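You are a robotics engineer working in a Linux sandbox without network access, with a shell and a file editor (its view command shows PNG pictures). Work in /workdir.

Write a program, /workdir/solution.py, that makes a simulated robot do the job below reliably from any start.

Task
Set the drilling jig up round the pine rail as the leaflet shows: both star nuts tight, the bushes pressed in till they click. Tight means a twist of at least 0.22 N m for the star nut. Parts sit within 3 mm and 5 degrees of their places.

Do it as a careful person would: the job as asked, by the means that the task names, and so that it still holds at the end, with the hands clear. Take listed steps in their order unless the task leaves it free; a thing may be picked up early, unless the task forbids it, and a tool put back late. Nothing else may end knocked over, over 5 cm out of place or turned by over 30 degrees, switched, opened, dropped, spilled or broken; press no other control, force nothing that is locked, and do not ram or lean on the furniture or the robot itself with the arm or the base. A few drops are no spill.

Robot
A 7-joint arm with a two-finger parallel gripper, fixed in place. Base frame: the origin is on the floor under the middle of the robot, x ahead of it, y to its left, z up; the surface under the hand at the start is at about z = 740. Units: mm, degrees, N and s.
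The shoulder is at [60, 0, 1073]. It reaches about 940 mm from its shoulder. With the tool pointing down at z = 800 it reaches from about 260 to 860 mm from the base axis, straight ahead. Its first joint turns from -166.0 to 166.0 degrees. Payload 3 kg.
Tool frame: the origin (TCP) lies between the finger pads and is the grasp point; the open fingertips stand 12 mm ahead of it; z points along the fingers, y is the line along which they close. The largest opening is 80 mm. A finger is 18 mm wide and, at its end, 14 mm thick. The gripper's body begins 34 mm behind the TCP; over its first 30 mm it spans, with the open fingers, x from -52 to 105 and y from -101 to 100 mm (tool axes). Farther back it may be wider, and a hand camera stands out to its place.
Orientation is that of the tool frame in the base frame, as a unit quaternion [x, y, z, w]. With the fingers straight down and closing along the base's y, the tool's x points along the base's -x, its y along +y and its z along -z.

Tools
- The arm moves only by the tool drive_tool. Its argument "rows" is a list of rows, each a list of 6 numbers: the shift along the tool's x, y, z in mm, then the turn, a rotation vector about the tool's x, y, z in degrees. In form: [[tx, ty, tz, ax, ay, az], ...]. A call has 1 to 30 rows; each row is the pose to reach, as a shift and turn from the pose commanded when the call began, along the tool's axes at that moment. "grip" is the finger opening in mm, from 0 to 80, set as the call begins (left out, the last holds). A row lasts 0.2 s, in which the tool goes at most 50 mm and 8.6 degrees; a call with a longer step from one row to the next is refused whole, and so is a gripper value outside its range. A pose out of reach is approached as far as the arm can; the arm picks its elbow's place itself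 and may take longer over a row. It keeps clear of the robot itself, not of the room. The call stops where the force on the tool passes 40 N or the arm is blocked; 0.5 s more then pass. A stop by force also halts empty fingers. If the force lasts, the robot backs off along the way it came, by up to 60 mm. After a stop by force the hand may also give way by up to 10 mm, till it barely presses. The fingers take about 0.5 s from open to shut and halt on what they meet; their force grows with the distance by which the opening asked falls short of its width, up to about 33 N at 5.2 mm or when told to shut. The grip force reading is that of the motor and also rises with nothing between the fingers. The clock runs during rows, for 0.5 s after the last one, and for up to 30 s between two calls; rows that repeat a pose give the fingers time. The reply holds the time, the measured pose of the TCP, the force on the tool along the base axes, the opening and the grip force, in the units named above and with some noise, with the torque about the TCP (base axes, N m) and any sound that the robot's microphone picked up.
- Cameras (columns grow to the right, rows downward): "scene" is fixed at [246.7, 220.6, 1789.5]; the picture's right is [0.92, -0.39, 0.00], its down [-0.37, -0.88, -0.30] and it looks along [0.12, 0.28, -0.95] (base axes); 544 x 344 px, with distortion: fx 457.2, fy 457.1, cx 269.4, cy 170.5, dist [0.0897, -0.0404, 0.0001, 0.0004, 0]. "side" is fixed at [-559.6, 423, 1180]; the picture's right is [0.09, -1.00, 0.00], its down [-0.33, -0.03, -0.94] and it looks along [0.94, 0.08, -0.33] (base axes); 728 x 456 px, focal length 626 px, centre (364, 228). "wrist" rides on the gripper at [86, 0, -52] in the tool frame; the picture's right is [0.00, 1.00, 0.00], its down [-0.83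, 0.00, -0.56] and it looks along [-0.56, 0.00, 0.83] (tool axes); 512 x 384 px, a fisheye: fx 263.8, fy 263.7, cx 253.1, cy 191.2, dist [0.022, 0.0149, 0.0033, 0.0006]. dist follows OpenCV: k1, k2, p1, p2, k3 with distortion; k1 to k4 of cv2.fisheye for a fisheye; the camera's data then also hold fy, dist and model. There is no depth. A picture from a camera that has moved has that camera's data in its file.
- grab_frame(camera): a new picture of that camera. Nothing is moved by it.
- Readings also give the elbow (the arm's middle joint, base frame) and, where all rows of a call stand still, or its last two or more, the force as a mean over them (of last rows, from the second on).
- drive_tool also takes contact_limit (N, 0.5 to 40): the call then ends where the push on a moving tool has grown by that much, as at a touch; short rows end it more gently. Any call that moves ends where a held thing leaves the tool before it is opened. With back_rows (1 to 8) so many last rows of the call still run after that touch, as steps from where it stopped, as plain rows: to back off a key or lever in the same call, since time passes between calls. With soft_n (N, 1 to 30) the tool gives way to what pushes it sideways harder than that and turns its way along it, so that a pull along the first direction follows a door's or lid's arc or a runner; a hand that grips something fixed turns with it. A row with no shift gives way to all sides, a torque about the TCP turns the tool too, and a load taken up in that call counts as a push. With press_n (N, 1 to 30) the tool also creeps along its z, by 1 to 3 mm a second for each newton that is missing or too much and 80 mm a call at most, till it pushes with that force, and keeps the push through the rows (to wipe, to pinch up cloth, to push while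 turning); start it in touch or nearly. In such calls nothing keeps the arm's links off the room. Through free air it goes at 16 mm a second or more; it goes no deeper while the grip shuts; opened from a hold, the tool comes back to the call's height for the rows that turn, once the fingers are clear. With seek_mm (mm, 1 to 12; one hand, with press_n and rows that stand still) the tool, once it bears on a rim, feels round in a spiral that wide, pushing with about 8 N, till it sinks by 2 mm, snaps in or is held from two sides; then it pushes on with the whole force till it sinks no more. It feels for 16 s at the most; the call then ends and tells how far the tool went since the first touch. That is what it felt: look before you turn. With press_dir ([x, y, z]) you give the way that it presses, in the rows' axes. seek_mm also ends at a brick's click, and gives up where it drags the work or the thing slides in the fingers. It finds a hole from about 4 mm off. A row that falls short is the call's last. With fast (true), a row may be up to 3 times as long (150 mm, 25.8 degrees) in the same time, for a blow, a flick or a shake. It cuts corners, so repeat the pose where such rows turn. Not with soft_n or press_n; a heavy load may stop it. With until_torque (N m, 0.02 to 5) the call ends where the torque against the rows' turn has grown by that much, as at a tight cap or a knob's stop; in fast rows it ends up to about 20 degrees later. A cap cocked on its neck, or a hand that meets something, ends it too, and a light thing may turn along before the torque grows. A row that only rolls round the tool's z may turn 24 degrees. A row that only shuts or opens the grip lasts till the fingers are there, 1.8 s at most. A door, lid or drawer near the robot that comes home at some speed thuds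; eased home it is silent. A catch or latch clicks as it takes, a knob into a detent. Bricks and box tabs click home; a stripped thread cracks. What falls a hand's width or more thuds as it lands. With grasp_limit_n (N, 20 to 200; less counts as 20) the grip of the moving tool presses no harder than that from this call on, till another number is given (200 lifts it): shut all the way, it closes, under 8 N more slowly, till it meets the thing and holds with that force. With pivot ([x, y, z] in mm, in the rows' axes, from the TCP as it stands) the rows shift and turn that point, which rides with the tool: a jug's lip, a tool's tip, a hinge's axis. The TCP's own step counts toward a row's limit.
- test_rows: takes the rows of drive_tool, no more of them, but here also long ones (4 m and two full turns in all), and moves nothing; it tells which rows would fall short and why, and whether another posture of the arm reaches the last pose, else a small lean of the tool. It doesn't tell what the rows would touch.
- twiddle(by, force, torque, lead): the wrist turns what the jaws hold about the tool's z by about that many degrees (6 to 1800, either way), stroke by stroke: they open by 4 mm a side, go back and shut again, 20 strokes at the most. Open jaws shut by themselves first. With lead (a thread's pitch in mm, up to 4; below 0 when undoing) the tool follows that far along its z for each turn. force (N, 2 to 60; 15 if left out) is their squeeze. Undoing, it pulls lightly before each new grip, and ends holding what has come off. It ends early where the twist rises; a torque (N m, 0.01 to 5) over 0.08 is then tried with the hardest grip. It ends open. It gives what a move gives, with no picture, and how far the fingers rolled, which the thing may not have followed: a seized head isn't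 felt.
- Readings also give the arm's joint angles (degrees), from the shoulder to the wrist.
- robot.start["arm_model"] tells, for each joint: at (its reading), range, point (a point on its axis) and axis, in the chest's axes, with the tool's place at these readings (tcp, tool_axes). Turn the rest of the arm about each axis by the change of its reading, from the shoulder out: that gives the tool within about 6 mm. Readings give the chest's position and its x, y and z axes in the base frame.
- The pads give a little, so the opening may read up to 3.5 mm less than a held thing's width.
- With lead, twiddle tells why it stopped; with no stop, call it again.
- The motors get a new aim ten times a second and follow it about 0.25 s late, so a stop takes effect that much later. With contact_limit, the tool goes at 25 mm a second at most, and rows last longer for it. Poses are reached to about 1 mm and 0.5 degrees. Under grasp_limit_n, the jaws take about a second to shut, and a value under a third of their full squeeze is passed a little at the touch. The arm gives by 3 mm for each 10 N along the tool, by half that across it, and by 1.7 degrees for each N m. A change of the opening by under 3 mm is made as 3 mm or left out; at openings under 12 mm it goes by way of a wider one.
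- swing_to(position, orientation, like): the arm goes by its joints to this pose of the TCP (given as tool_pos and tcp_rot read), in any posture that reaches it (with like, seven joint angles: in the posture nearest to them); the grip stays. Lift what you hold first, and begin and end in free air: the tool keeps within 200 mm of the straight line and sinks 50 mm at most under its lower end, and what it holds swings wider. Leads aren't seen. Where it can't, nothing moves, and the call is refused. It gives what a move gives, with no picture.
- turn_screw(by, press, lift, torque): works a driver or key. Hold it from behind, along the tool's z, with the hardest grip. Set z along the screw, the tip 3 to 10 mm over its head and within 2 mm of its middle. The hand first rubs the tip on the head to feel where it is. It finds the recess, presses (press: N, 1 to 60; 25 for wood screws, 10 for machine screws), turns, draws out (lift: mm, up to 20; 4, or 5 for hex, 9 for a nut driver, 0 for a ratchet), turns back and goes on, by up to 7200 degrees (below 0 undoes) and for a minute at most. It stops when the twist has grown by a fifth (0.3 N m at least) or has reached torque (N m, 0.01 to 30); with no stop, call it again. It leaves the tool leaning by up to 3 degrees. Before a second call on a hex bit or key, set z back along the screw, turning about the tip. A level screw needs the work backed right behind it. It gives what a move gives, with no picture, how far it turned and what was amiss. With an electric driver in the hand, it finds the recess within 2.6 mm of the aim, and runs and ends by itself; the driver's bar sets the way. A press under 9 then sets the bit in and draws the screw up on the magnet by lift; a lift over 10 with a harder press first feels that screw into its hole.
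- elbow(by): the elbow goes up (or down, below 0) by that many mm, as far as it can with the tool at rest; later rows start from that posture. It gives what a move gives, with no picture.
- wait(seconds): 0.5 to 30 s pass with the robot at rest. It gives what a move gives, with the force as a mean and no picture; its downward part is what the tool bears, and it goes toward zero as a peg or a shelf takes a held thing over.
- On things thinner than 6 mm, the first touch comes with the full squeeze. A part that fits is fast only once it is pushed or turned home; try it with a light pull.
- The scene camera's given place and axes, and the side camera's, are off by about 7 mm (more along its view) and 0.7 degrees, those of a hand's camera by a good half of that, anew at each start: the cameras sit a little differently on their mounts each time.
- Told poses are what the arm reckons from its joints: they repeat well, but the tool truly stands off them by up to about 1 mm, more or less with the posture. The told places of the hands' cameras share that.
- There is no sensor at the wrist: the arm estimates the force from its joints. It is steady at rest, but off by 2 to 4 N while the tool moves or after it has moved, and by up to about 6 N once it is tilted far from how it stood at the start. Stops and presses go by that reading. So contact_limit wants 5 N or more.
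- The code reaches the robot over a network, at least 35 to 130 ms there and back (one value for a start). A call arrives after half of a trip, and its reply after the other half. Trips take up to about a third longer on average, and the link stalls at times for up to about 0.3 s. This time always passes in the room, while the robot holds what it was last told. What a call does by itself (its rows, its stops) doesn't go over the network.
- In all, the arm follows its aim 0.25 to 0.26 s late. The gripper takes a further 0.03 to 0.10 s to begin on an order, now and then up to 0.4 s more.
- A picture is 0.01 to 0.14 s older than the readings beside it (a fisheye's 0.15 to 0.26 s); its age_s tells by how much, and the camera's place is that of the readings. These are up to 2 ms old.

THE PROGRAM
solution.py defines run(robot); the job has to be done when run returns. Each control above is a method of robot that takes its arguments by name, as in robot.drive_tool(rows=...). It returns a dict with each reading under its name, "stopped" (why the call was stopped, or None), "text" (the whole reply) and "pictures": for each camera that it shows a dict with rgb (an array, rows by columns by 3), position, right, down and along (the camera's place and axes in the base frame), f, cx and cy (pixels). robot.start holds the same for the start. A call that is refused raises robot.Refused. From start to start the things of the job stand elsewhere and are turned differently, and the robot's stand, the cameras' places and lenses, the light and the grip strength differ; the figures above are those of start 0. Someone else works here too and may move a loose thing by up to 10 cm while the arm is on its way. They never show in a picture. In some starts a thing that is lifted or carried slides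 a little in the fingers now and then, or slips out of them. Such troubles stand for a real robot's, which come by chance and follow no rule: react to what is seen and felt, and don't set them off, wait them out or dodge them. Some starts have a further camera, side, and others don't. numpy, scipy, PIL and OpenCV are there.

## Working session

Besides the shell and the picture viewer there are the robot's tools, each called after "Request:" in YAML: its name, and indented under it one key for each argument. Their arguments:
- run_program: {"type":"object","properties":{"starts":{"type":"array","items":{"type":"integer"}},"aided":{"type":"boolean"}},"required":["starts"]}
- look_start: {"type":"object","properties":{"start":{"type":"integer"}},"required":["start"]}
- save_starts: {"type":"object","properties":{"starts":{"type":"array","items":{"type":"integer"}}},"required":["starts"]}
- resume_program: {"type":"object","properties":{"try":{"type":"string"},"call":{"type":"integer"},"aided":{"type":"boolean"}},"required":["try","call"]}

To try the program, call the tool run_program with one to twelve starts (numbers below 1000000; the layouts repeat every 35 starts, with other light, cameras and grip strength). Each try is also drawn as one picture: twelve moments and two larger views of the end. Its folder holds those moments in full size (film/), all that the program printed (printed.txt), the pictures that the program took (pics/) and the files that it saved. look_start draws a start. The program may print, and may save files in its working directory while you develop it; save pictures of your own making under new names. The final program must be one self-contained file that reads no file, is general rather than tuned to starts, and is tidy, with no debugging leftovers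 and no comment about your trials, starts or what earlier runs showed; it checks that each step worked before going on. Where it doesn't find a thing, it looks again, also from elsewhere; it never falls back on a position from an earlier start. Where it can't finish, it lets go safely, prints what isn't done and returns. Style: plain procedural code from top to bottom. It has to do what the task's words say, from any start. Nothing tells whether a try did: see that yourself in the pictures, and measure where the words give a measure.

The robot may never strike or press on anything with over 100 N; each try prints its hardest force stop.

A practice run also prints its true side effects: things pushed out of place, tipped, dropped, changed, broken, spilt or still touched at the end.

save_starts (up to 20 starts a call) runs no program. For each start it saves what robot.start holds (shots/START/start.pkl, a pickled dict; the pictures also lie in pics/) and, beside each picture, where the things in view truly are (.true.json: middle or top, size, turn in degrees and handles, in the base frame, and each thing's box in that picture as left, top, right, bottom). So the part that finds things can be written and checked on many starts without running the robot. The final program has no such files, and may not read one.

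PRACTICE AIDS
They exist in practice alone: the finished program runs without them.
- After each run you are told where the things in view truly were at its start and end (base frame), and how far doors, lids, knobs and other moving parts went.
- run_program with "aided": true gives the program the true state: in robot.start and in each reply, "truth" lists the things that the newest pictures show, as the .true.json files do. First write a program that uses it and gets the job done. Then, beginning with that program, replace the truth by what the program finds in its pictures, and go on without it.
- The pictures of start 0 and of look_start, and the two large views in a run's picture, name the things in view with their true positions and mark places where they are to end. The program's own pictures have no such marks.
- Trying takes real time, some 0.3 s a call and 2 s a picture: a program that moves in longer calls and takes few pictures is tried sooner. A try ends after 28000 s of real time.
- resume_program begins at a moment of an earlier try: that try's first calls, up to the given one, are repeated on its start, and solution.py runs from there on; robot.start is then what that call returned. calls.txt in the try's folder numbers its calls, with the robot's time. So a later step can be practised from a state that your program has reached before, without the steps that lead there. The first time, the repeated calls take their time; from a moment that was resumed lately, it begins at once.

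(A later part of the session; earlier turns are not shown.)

Request:
run_program:
  starts: [226,227,228,229,230,231,232,233,234,235,236,237]

```text
start 226: the program ran to its end; ended at 887 s after 343 calls; force stops 0; side effects: none; picture: runs/063_start226/film.png
truly, at the start (base frame, mm): rest pad middle [300.0, 383.0, 746.0], turned -82.0 degrees; rest pad middle [229.0, 756.0, 746.0], turned -132.0 degrees; round locating stop middle [652.0, 582.0, 753.0], turned 170.0 degrees; round locating stop middle [621.0, 274.0, 753.0], turned 170.0 degrees; round locating stop middle [514.0, 706.0, 753.0], turned 76.0 degrees; pine rail blank middle [175.0, 624.0, 750.0], turned 53.0 degrees; spacer sleeve middle [330.0, 634.0, 756.0], turned -139.0 degrees; spacer sleeve middle [331.0, 433.0, 756.0], turned 41.0 degrees; drill plate middle [566.0, 573.0, 759.0], turned -45.0 degrees; drill bush middle [365.0, 320.0, 751.0], turned 58.0 degrees; drill bush middle [666.0, 433.0, 751.0], turned -48.0 degrees; star nut middle [470.0, 213.0, 754.0], turned -125.0 degrees; star nut middle [794.0, 369.0, 754.0], turned -107.0 degrees
truly, at the end (base frame, mm): rest pad middle [435.0, 530.0, 762.0], turned 135.0 degrees; rest pad middle [522.0, 442.0, 762.0], turned 135.0 degrees; round locating stop middle [550.0, 469.0, 769.0], turned 169.0 degrees; round locating stop middle [462.0, 557.0, 769.0], turned 169.0 degrees; round locating stop middle [451.0, 459.0, 769.0], turned 75.0 degrees; pine rail blank middle [479.0, 486.0, 778.0], turned 135.0 degrees; spacer sleeve middle [558.0, 406.0, 772.0], turned 176.0 degrees; spacer sleeve middle [399.0, 566.0, 772.0], turned 41.0 degrees; drill plate middle [479.0, 486.0, 793.0], turned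 -45.0 degrees; drill bush middle [528.0, 437.0, 801.0], turned -123.0 degrees; drill bush middle [429.0, 536.0, 801.0], turned 27.0 degrees; star nut middle [399.0, 566.0, 812.0], turned -174.0 degrees; star nut middle [559.0, 406.0, 812.0], turned -113.0 degrees; jig leaflet middle [759.0, 707.0, 873.0], turned -44.0 degrees
The jig is set up.

start 227: the program ran to its end; ended at 951 s after 358 calls; force stops 0; side effects: none; picture: runs/063_start227/film.png
truly, at the start (base frame, mm): rest pad middle [297.0, 397.0, 746.0], turned 156.0 degrees; rest pad middle [376.0, 383.0, 746.0], turned 140.0 degrees; round locating stop middle [790.0, 326.0, 753.0], turned -140.0 degrees; round locating stop middle [554.0, 176.0, 753.0], turned 11.0 degrees; round locating stop middle [415.0, 723.0, 753.0], turned 0.0 degrees; pine rail blank middle [190.0, 624.0, 750.0], turned -55.0 degrees; spacer sleeve middle [250.0, 699.0, 756.0], turned 146.0 degrees; spacer sleeve middle [329.0, 597.0, 756.0], turned 154.0 degrees; drill plate middle [601.0, 538.0, 759.0], turned -45.0 degrees; drill bush middle [712.0, 176.0, 751.0], turned 163.0 degrees; drill bush middle [843.0, 405.0, 751.0], turned 57.0 degrees; star nut middle [712.0, 372.0, 754.0], turned 72.0 degrees; star nut middle [459.0, 320.0, 754.0], turned -176.0 degrees
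truly, at the end (base frame, mm): rest pad middle [558.0, 406.0, 762.0], turned 135.0 degrees; rest pad middle [470.0, 494.0, 762.0], turned 135.0 degrees; round locating stop middle [487.0, 423.0, 769.0], turned -140.0 degrees; round locating stop middle [497.0, 521.0, 769.0], turned 47.0 degrees; round locating stop middle [585.0, 434.0, 769.0], turned 8.0 degrees; pine rail blank middle [513.0, 450.0, 778.0], turned -44.0 degrees; spacer sleeve middle [594.0, 370.0, 772.0], turned 146.0 degrees; spacer sleeve middle [434.0, 531.0, 772.0], turned 154.0 degrees; drill plate middle [514.0, 450.0, 793.0], turned -45.0 degrees; drill bush middle [465.0, 499.0, 801.0], turned -106.0 degrees; drill bush middle [564.0, 400.0, 801.0], turned -28.0 degrees; star nut middle [594.0, 371.0, 812.0], turned 3.0 degrees; star nut middle [434.0, 530.0, 812.0], turned 65.0 degrees; jig leaflet middle [637.0, 746.0, 873.0], turned -54.0 degrees
The plate has slipped out of the fingers.
The jig is set up.

start 228: the program ran to its end; ended at 894 s after 343 calls; force stops 0; side effects: none; picture: runs/063_start228/film.png
truly, at the start (base frame, mm): rest pad middle [288.0, 598.0, 746.0], turned 98.0 degrees; rest pad middle [642.0, 515.0, 746.0], turned 126.0 degrees; round locating stop middle [862.0, 209.0, 753.0], turned -112.0 degrees; round locating stop middle [596.0, -4.0, 753.0], turned 68.0 degrees; round locating stop middle [522.0, 590.0, 753.0], turned -36.0 degrees; pine rail blank middle [273.0, 481.0, 750.0], turned -30.0 degrees; spacer sleeve middle [432.0, 596.0, 756.0], turned 174.0 degrees; spacer sleeve middle [416.0, 659.0, 756.0], turned 10.0 degrees; drill plate middle [636.0, 431.0, 759.0], turned -45.0 degrees; drill bush middle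 [510.0, 259.0, 751.0], turned -63.0 degrees; drill bush middle [525.0, 197.0, 751.0], turned 85.0 degrees; star nut middle [551.0, 132.0, 754.0], turned -47.0 degrees; star nut middle [789.0, 331.0, 754.0], turned -153.0 degrees
truly, at the end (base frame, mm): rest pad middle [593.0, 301.0, 762.0], turned -45.0 degrees; rest pad middle [506.0, 388.0, 762.0], turned 136.0 degrees; round locating stop middle [522.0, 317.0, 769.0], turned -89.0 degrees; round locating stop middle [533.0, 415.0, 769.0], turned 70.0 degrees; round locating stop middle [620.0, 328.0, 769.0], turned -34.0 degrees; pine rail blank middle [549.0, 345.0, 778.0], turned -44.0 degrees; spacer sleeve middle [469.0, 425.0, 772.0], turned 173.0 degrees; spacer sleeve middle [629.0, 264.0, 772.0], turned 10.0 degrees; drill plate middle [549.0, 344.0, 793.0], turned -45.0 degrees; drill bush middle [500.0, 394.0, 801.0], turned 27.0 degrees; drill bush middle [598.0, 295.0, 801.0], turned -19.0 degrees; star nut middle [470.0, 424.0, 812.0], turned -119.0 degrees; star nut middle [629.0, 264.0, 812.0], turned 178.0 degrees; jig leaflet middle [820.0, 539.0, 873.0], turned -43.0 degrees
The jig is set up.

start 229: the program ran to its end; ended at 883 s after 353 calls; force stops 1, the hardest at 40 N; side effects: none; picture: runs/063_start229/film.png
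truly, at the start (base frame, mm): rest pad middle [290.0, 588.0, 746.0], turned 98.0 degrees; rest pad middle [239.0, 455.0, 746.0], turned -100.0 degrees; round locating stop middle [658.0, 155.0, 753.0], turned -91.0 degrees; round locating stop middle [449.0, 231.0, 753.0], turned -69.0 degrees; round locating stop middle [386.0, 599.0, 753.0], turned 80.0 degrees; pine rail blank middle [338.0, 312.0, 750.0], turned -47.0 degrees; spacer sleeve middle [463.0, 684.0, 756.0], turned 90.0 degrees; spacer sleeve middle [437.0, 632.0, 756.0], turned 137.0 degrees; drill plate middle [601.0, 467.0, 759.0], turned -45.0 degrees; drill bush middle [830.0, 188.0, 751.0], turned -68.0 degrees; drill bush middle [668.0, 45.0, 751.0], turned 126.0 degrees; star nut middle [450.0, 98.0, 754.0], turned 102.0 degrees; star nut middle [778.0, 254.0, 754.0], turned -101.0 degrees
truly, at the end (base frame, mm): rest pad middle [471.0, 424.0, 762.0], turned -45.0 degrees; rest pad middle [558.0, 336.0, 762.0], turned 135.0 degrees; round locating stop middle [498.0, 451.0, 769.0], turned -90.0 degrees; round locating stop middle [487.0, 353.0, 769.0], turned -129.0 degrees; round locating stop middle [585.0, 363.0, 769.0], turned 79.0 degrees; pine rail blank middle [515.0, 379.0, 778.0], turned -45.0 degrees; spacer sleeve middle [594.0, 300.0, 772.0], turned 87.0 degrees; spacer sleeve middle [434.0, 460.0, 772.0], turned 137.0 degrees; drill plate middle [514.0, 380.0, 793.0], turned -45.0 degrees; drill bush middle [564.0, 330.0, 801.0], turned 172.0 degrees; drill bush middle [465.0, 429.0, 801.0], turned -144.0 degrees; star nut middle [594.0, 300.0, 812.0], turned 65.0 degrees; star nut middle [434.0, 460.0, 812.0], turned -176.0 degrees; jig leaflet middle [751.0, 598.0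, 873.0], turned -54.0 degrees
The pad has slipped out of the fingers.
The stop has slipped out of the fingers.
The jig is set up.

start 230: the program ran to its end; ended at 947 s after 352 calls; force stops 0; side effects: none; picture: runs/063_start230/film.png
truly, at the start (base frame, mm): rest pad middle [742.0, 506.0, 746.0], turned -8.0 degrees; rest pad middle [745.0, 401.0, 746.0], turned 103.0 degrees; round locating stop middle [670.0, -48.0, 753.0], turned -33.0 degrees; round locating stop middle [387.0, -86.0, 753.0], turned 179.0 degrees; round locating stop middle [691.0, 350.0, 753.0], turned -13.0 degrees; pine rail blank middle [596.0, 456.0, 750.0], turned 27.0 degrees; spacer sleeve middle [431.0, 410.0, 756.0], turned 19.0 degrees; spacer sleeve middle [446.0, 182.0, 756.0], turned -152.0 degrees; drill plate middle [705.0, 155.0, 759.0], turned -90.0 degrees; drill bush middle [649.0, -197.0, 751.0], turned 98.0 degrees; drill bush middle [555.0, -231.0, 751.0], turned 93.0 degrees; star nut middle [465.0, 81.0, 754.0], turned 77.0 degrees; star nut middle [850.0, -73.0, 754.0], turned -38.0 degrees
truly, at the end (base frame, mm): rest pad middle [582.0, 93.0, 762.0], turned -90.0 degrees; rest pad middle [582.0, 217.0, 762.0], turned 90.0 degrees; round locating stop middle [621.0, 217.0, 769.0], turned -34.0 degrees; round locating stop middle [544.0, 155.0, 769.0], turned 179.0 degrees; round locating stop middle [621.0, 93.0, 769.0], turned -11.0 degrees; pine rail blank middle [582.0, 154.0, 778.0], turned 90.0 degrees; spacer sleeve middle [582.0, 42.0, 772.0], turned -101.0 degrees; spacer sleeve middle [582.0, 268.0, 772.0], turned -152.0 degrees; drill plate middle [582.0, 155.0, 793.0], turned -90.0 degrees; drill bush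 middle [582.0, 225.0, 801.0], turned 143.0 degrees; drill bush middle [582.0, 85.0, 801.0], turned 93.0 degrees; star nut middle [582.0, 268.0, 812.0], turned -43.0 degrees; star nut middle [582.0, 42.0, 812.0], turned -159.0 degrees; jig leaflet middle [916.0, 189.0, 873.0], turned -95.0 degrees
The sleeve has slipped out of the fingers.
The jig is set up.

start 231: the program ran to its end; ended at 901 s after 350 calls; force stops 0; side effects: none; picture: runs/063_start231/film.png
truly, at the start (base frame, mm): rest pad middle [370.0, 285.0, 746.0], turned -39.0 degrees; rest pad middle [279.0, 714.0, 746.0], turned 96.0 degrees; round locating stop middle [595.0, 139.0, 753.0], turned 58.0 degrees; round locating stop middle [707.0, 107.0, 753.0], turned -9.0 degrees; round locating stop middle [364.0, 362.0, 753.0], turned 148.0 degrees; pine rail blank middle [390.0, 763.0, 750.0], turned 143.0 degrees; spacer sleeve middle [337.0, 588.0, 756.0], turned -70.0 degrees; spacer sleeve middle [315.0, 529.0, 756.0], turned 166.0 degrees; drill plate middle [566.0, 502.0, 759.0], turned -45.0 degrees; drill bush middle [448.0, 273.0, 751.0], turned 155.0 degrees; drill bush middle [785.0, 233.0, 751.0], turned 0.0 degrees; star nut middle [518.0, 132.0, 754.0], turned 72.0 degrees; star nut middle [620.0, 75.0, 754.0], turned 147.0 degrees
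truly, at the end (base frame, mm): rest pad middle [434.0, 459.0, 762.0], turned -45.0 degrees; rest pad middle [522.0, 371.0, 762.0], turned -45.0 degrees; round locating stop middle [550.0, 399.0, 769.0], turned 56.0 degrees; round locating stop middle [452.0, 388.0, 769.0], turned 66.0 degrees; round locating stop middle [462.0, 486.0, 769.0], turned 147.0 degrees; pine rail blank middle [479.0, 416.0, 778.0], turned 135.0 degrees; spacer sleeve middle [559.0, 335.0, 772.0], turned -70.0 degrees; spacer sleeve middle [399.0, 495.0, 772.0], turned 165.0 degrees; drill plate middle [478.0, 415.0, 793.0], turned -45.0 degrees; drill bush middle [429.0, 465.0, 801.0], turned -115.0 degrees; drill bush middle [528.0, 366.0, 801.0], turned -89.0 degrees; star nut middle [399.0, 495.0, 812.0], turned -58.0 degrees; star nut middle [559.0, 335.0, 812.0], turned 122.0 degrees; jig leaflet middle [647.0, 744.0, 873.0], turned -43.0 degrees
The jig is set up.

start 232: the program ran to its end; ended at 843 s after 309 calls; force stops 0; side effects: none; picture: runs/063_start232/film.png
truly, at the start (base frame, mm): rest pad middle [550.0, 182.0, 746.0], turned 4.0 degrees; rest pad middle [727.0, 189.0, 746.0], turned 11.0 degrees; round locating stop middle [670.0, -219.0, 753.0], turned 40.0 degrees; round locating stop middle [771.0, -237.0, 753.0], turned -79.0 degrees; round locating stop middle [816.0, 249.0, 753.0], turned -157.0 degrees; pine rail blank middle [384.0, 162.0, 750.0], turned -108.0 degrees; spacer sleeve middle [613.0, 297.0, 756.0], turned 80.0 degrees; spacer sleeve middle [783.0, -11.0, 756.0], turned 161.0 degrees; drill plate middle [705.0, -45.0, 759.0], turned -90.0 degrees; drill bush middle [509.0, -291.0, 751.0], turned -80.0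 degrees; drill bush middle [764.0, -85.0, 751.0], turned -91.0 degrees; star nut middle [617.0, -374.0, 754.0], turned 23.0 degrees; star nut middle [403.0, -340.0, 754.0], turned 178.0 degrees
truly, at the end (base frame, mm): rest pad middle [582.0, 17.0, 762.0], turned -90.0 degrees; rest pad middle [582.0, -107.0, 762.0], turned -90.0 degrees; round locating stop middle [621.0, 17.0, 769.0], turned 101.0 degrees; round locating stop middle [620.0, -107.0, 769.0], turned -79.0 degrees; round locating stop middle [544.0, -45.0, 769.0], turned -157.0 degrees; pine rail blank middle [582.0, -45.0, 778.0], turned -90.0 degrees; spacer sleeve middle [582.0, 68.0, 772.0], turned 79.0 degrees; spacer sleeve middle [582.0, -159.0, 772.0], turned 128.0 degrees; drill plate middle [582.0, -45.0, 793.0], turned -90.0 degrees; drill bush middle [582.0, 25.0, 801.0], turned 10.0 degrees; drill bush middle [582.0, -115.0, 801.0], turned 179.0 degrees; star nut middle [582.0, -158.0, 812.0], turned -37.0 degrees; star nut middle [582.0, 68.0, 812.0], turned 140.0 degrees; jig leaflet middle [936.0, -20.0, 873.0], turned -92.0 degrees
The jig is set up.

start 233: the program ran to its end; ended at 1038 s after 399 calls; force stops 0; side effects: none; picture: runs/063_start233/film.png
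truly, at the start (base frame, mm): rest pad middle [516.0, 179.0, 746.0], turned 145.0 degrees; rest pad middle [787.0, 236.0, 746.0], turned -38.0 degrees; round locating stop middle [449.0, -339.0, 753.0], turned -28.0 degrees; round locating stop middle [586.0, -350.0, 753.0], turned -149.0 degrees; round locating stop middle [661.0, 240.0, 753.0], turned 44.0 degrees; pine rail blank middle [438.0, 252.0, 750.0], turned 92.0 degrees; spacer sleeve middle [473.0, -62.0, 756.0], turned 110.0 degrees; spacer sleeve middle [568.0, 362.0, 756.0], turned 98.0 degrees; drill plate middle [705.0, 5.0, 759.0], turned -90.0 degrees; drill bush middle [738.0, -161.0, 751.0], turned -158.0 degrees; drill bush middle [546.0, -300.0, 751.0], turned -90.0 degrees; star nut middle [760.0, -269.0, 754.0], turned -147.0 degrees; star nut middle [677.0, -213.0, 754.0], turned 157.0 degrees
truly, at the end (base frame, mm): rest pad middle [582.0, -58.0, 762.0], turned 90.0 degrees; rest pad middle [582.0, 67.0, 762.0], turned -90.0 degrees; round locating stop middle [621.0, 67.0, 769.0], turned -73.0 degrees; round locating stop middle [544.0, 5.0, 769.0], turned -104.0 degrees; round locating stop middle [620.0, -57.0, 769.0], turned 49.0 degrees; pine rail blank middle [583.0, 5.0, 778.0], turned 90.0 degrees; spacer sleeve middle [582.0, 118.0, 772.0], turned 110.0 degrees; spacer sleeve middle [582.0, -109.0, 772.0], turned 38.0 degrees; drill plate middle [582.0, 5.0, 793.0], turned -90.0 degrees; drill bush middle [582.0, -65.0, 801.0], turned -97.0 degrees; drill bush middle [582.0, 75.0, 801.0], turned 0.0 degrees; star nut middle [582.0, -108.0, 812.0], turned 141.0 degrees; star nut middle [582.0, 118.0, 812.0], turned 79.0 degrees; jig leaflet middle [941.0, -92.0, 873.0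], turned -92.0 degrees
The bush has slipped out of the fingers.
The jig is set up.

start 234: the program ran to its end; ended at 1012 s after 386 calls; force stops 0; side effects: none; picture: runs/063_start234/film.png
truly, at the start (base frame, mm): rest pad middle [586.0, 294.0, 746.0], turned -179.0 degrees; rest pad middle [653.0, 205.0, 746.0], turned 71.0 degrees; round locating stop middle [660.0, -309.0, 753.0], turned 177.0 degrees; round locating stop middle [467.0, -46.0, 753.0], turned -150.0 degrees; round locating stop middle [562.0, 219.0, 753.0], turned -170.0 degrees; pine rail blank middle [854.0, 263.0, 750.0], turned 162.0 degrees; spacer sleeve middle [394.0, 157.0, 756.0], turned -164.0 degrees; spacer sleeve middle [507.0, 247.0, 756.0], turned -148.0 degrees; drill plate middle [705.0, 5.0, 759.0], turned -90.0 degrees; drill bush middle [497.0, -365.0, 751.0], turned 9.0 degrees; drill bush middle [688.0, -186.0, 751.0], turned -64.0 degrees; star nut middle [357.0, -241.0, 754.0], turned 80.0 degrees; star nut middle [753.0, -177.0, 754.0], turned -146.0 degrees
truly, at the end (base frame, mm): rest pad middle [582.0, 67.0, 762.0], turned 90.0 degrees; rest pad middle [582.0, -57.0, 762.0], turned 90.0 degrees; round locating stop middle [544.0, 5.0, 769.0], turned 176.0 degrees; round locating stop middle [621.0, 67.0, 769.0], turned -146.0 degrees; round locating stop middle [621.0, -57.0, 769.0], turned 79.0 degrees; pine rail blank middle [581.0, 5.0, 778.0], turned -91.0 degrees; spacer sleeve middle [582.0, 118.0, 772.0], turned -164.0 degrees; spacer sleeve middle [582.0, -108.0, 772.0], turned 5.0 degrees; drill plate middle [582.0, 5.0, 793.0], turned -90.0 degrees; drill bush middle [582.0, -65.0, 801.0], turned -81.0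 degrees; drill bush middle [582.0, 75.0, 801.0], turned 11.0 degrees; star nut middle [582.0, -108.0, 812.0], turned 20.0 degrees; star nut middle [582.0, 118.0, 812.0], turned -159.0 degrees; jig leaflet middle [910.0, -62.0, 873.0], turned -91.0 degrees
The sleeve has slipped out of the fingers.
The sleeve has slipped out of the fingers.
The jig is set up.

start 235: the program ran to its end; ended at 842 s after 314 calls; force stops 0; side effects: none; picture: runs/063_start235/film.png
truly, at the start (base frame, mm): rest pad middle [446.0, -89.0, 746.0], turned -177.0 degrees; rest pad middle [801.0, 208.0, 746.0], turned 36.0 degrees; round locating stop middle [673.0, -349.0, 753.0], turned -178.0 degrees; round locating stop middle [739.0, -430.0, 753.0], turned 174.0 degrees; round locating stop middle [538.0, 159.0, 753.0], turned 179.0 degrees; pine rail blank middle [758.0, 366.0, 750.0], turned 10.0 degrees; spacer sleeve middle [774.0, 135.0, 756.0], turned 143.0 degrees; spacer sleeve middle [443.0, 244.0, 756.0], turned -134.0 degrees; drill plate middle [705.0, -45.0, 759.0], turned -90.0 degrees; drill bush middle [452.0, -148.0, 751.0], turned -50.0 degrees; drill bush middle [657.0, -249.0, 751.0], turned -137.0 degrees; star nut middle [427.0, -418.0, 754.0], turned 37.0 degrees; star nut middle [384.0, -251.0, 754.0], turned -109.0 degrees
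truly, at the end (base frame, mm): rest pad middle [582.0, 17.0, 762.0], turned 90.0 degrees; rest pad middle [582.0, -107.0, 762.0], turned 90.0 degrees; round locating stop middle [620.0, 17.0, 769.0], turned -178.0 degrees; round locating stop middle [544.0, -45.0, 769.0], turned -179.0 degrees; round locating stop middle [620.0, -107.0, 769.0], turned -180.0 degrees; pine rail blank middle [582.0, -45.0, 778.0], turned 90.0 degrees; spacer sleeve middle [582.0, 68.0, 772.0], turned 128.0 degrees; spacer sleeve middle [582.0, -158.0, 772.0], turned 166.0 degrees; drill plate middle [582.0, -45.0, 793.0], turned -90.0 degrees; drill bush middle [582.0, -115.0, 801.0], turned 129.0 degrees; drill bush middle [582.0, 25.0, 801.0], turned -47.0 degrees; star nut middle [582.0, -158.0, 812.0], turned 82.0 degrees; star nut middle [582.0, 68.0, 812.0], turned -159.0 degrees; jig leaflet middle [917.0, -71.0, 873.0], turned -92.0 degrees
The jig is set up.

start 236: the program ran to its end; ended at 849 s after 318 calls; force stops 0; side effects: none; picture: runs/063_start236/film.png
truly, at the start (base frame, mm): rest pad middle [633.0, -449.0, 746.0], turned 36.0 degrees; rest pad middle [563.0, -376.0, 746.0], turned 57.0 degrees; round locating stop middle [71.0, -530.0, 753.0], turned -145.0 degrees; round locating stop middle [95.0, -712.0, 753.0], turned 74.0 degrees; round locating stop middle [444.0, -236.0, 753.0], turned 14.0 degrees; pine rail blank middle [648.0, -249.0, 750.0], turned -163.0 degrees; spacer sleeve middle [389.0, -114.0, 756.0], turned -179.0 degrees; spacer sleeve middle [282.0, -381.0, 756.0], turned 11.0 degrees; drill plate middle [467.0, -530.0, 759.0], turned -135.0 degrees; drill bush middle [264.0, -716.0, 751.0], turned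 -3.0 degrees; drill bush middle [114.0, -602.0, 751.0], turned 68.0 degrees; star nut middle [127.0, -490.0, 754.0], turned -162.0 degrees; star nut middle [205.0, -755.0, 754.0], turned -127.0 degrees
truly, at the end (base frame, mm): rest pad middle [336.0, -487.0, 762.0], turned 45.0 degrees; rest pad middle [424.0, -400.0, 762.0], turned 45.0 degrees; round locating stop middle [451.0, -427.0, 769.0], turned -146.0 degrees; round locating stop middle [353.0, -416.0, 769.0], turned 150.0 degrees; round locating stop middle [363.0, -514.0, 769.0], turned 11.0 degrees; pine rail blank middle [380.0, -444.0, 778.0], turned -135.0 degrees; spacer sleeve middle [300.0, -523.0, 772.0], turned -179.0 degrees; spacer sleeve middle [459.0, -363.0, 772.0], turned 10.0 degrees; drill plate middle [380.0, -443.0, 793.0], turned -135.0 degrees; drill bush middle [429.0, -394.0, 801.0], turned 86.0 degrees; drill bush middle [330.0, -493.0, 801.0], turned -8.0 degrees; star nut middle [460.0, -363.0, 812.0], turned 157.0 degrees; star nut middle [300.0, -523.0, 812.0], turned -161.0 degrees; jig leaflet middle [514.0, -760.0, 873.0], turned -124.0 degrees
The jig is set up.

start 237: the program ran to its end; ended at 1000 s after 392 calls; force stops 0; side effects: none; picture: runs/063_start237/film.png
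truly, at the start (base frame, mm): rest pad middle [463.0, 652.0, 746.0], turned 14.0 degrees; rest pad middle [318.0, 702.0, 746.0], turned 59.0 degrees; round locating stop middle [475.0, 278.0, 753.0], turned -131.0 degrees; round locating stop middle [801.0, 363.0, 753.0], turned 20.0 degrees; round locating stop middle [320.0, 619.0, 753.0], turned 113.0 degrees; pine rail blank middle [296.0, 284.0, 750.0], turned 170.0 degrees; spacer sleeve middle [495.0, 597.0, 756.0], turned -106.0 degrees; spacer sleeve middle [445.0, 575.0, 756.0], turned 142.0 degrees; drill plate middle [601.0, 467.0, 759.0], turned -45.0 degrees; drill bush middle [682.0, 474.0, 751.0], turned -146.0 degrees; drill bush middle [655.0, 157.0, 751.0], turned -128.0 degrees; star nut middle [742.0, 41.0, 754.0], turned 63.0 degrees; star nut middle [724.0, 345.0, 754.0], turned -177.0 degrees
truly, at the end (base frame, mm): rest pad middle [470.0, 423.0, 762.0], turned -45.0 degrees; rest pad middle [558.0, 336.0, 762.0], turned -45.0 degrees; round locating stop middle [498.0, 451.0, 769.0], turned -130.0 degrees; round locating stop middle [487.0, 353.0, 769.0], turned 15.0 degrees; round locating stop middle [585.0, 363.0, 769.0], turned 110.0 degrees; pine rail blank middle [514.0, 380.0, 778.0], turned 135.0 degrees; spacer sleeve middle [594.0, 299.0, 772.0], turned -150.0 degrees; spacer sleeve middle [434.0, 460.0, 772.0], turned 142.0 degrees; drill plate middle [514.0, 380.0, 793.0], turned -45.0 degrees; drill bush middle [464.0, 430.0, 801.0], turned -56.0 degrees; drill bush middle [563.0, 331.0, 801.0], turned 149.0 degrees; star nut middle [594.0, 300.0, 812.0], turned 123.0 degrees; star nut middle [434.0, 460.0, 812.0], turned 64.0 degrees; jig leaflet middle [752.0, 611.0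, 873.0], turned -45.0 degrees
The bush has slipped out of the fingers.
The bush has slipped out of the fingers.
The jig is set up.
```

```bash
cd /workdir && wc -l solution.py && cmp solution.py /tmp/final_063.py && echo same && python3 -m py_compile solution.py && echo compiles && grep -nE "open\(|pickle|truth|imwrite|np\.save|np\.load" solution.py | head; ls runs | grep '^063' ; for d in runs/063_*; do echo "== $d"; tail -n 6 $d/printed.txt; done
```

```text
2027 solution.py
same
compiles
063_start226
063_start227
063_start228
063_start229
063_start230
063_start231
063_start232
063_start233
063_start234
063_start235
063_start236
063_start237
== runs/063_start226
The jig is set up.
== runs/063_start227
The plate has slipped out of the fingers.
The jig is set up.
== runs/063_start228
The jig is set up.
== runs/063_start229
The pad has slipped out of the fingers.
The stop has slipped out of the fingers.
The jig is set up.
== runs/063_start230
The sleeve has slipped out of the fingers.
The jig is set up.
== runs/063_start231
The jig is set up.
== runs/063_start232
The jig is set up.
== runs/063_start233
The bush has slipped out of the fingers.
The jig is set up.
== runs/063_start234
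The sleeve has slipped out of the fingers.
The sleeve has slipped out of the fingers.
The jig is set up.
== runs/063_start235
The jig is set up.
== runs/063_start236
The jig is set up.
== runs/063_start237
The bush has slipped out of the fingers.
The bush has slipped out of the fingers.
The jig is set up.
```

View /workdir/runs/063_start237/film.png

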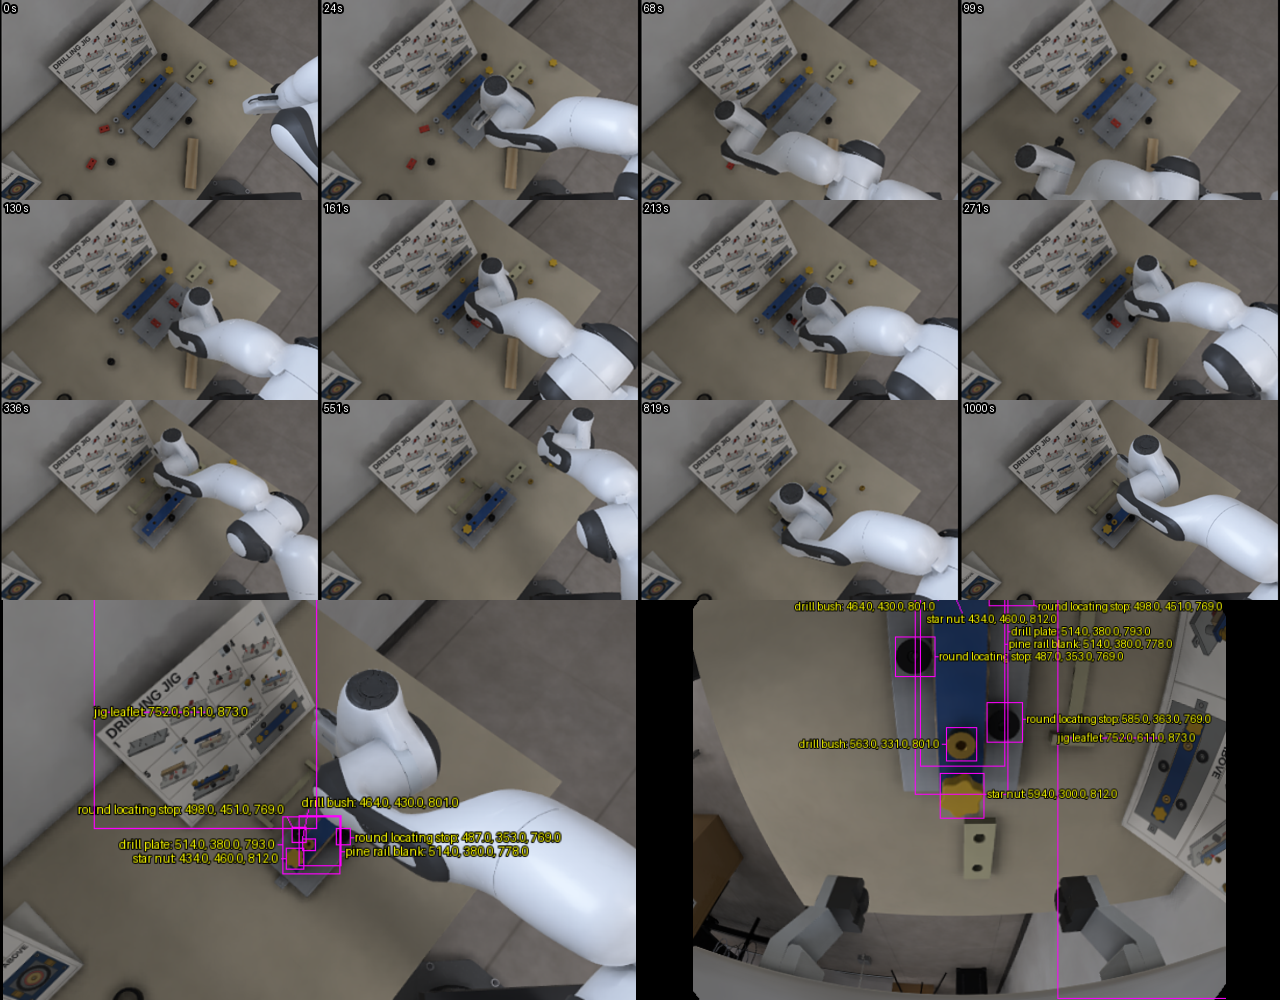

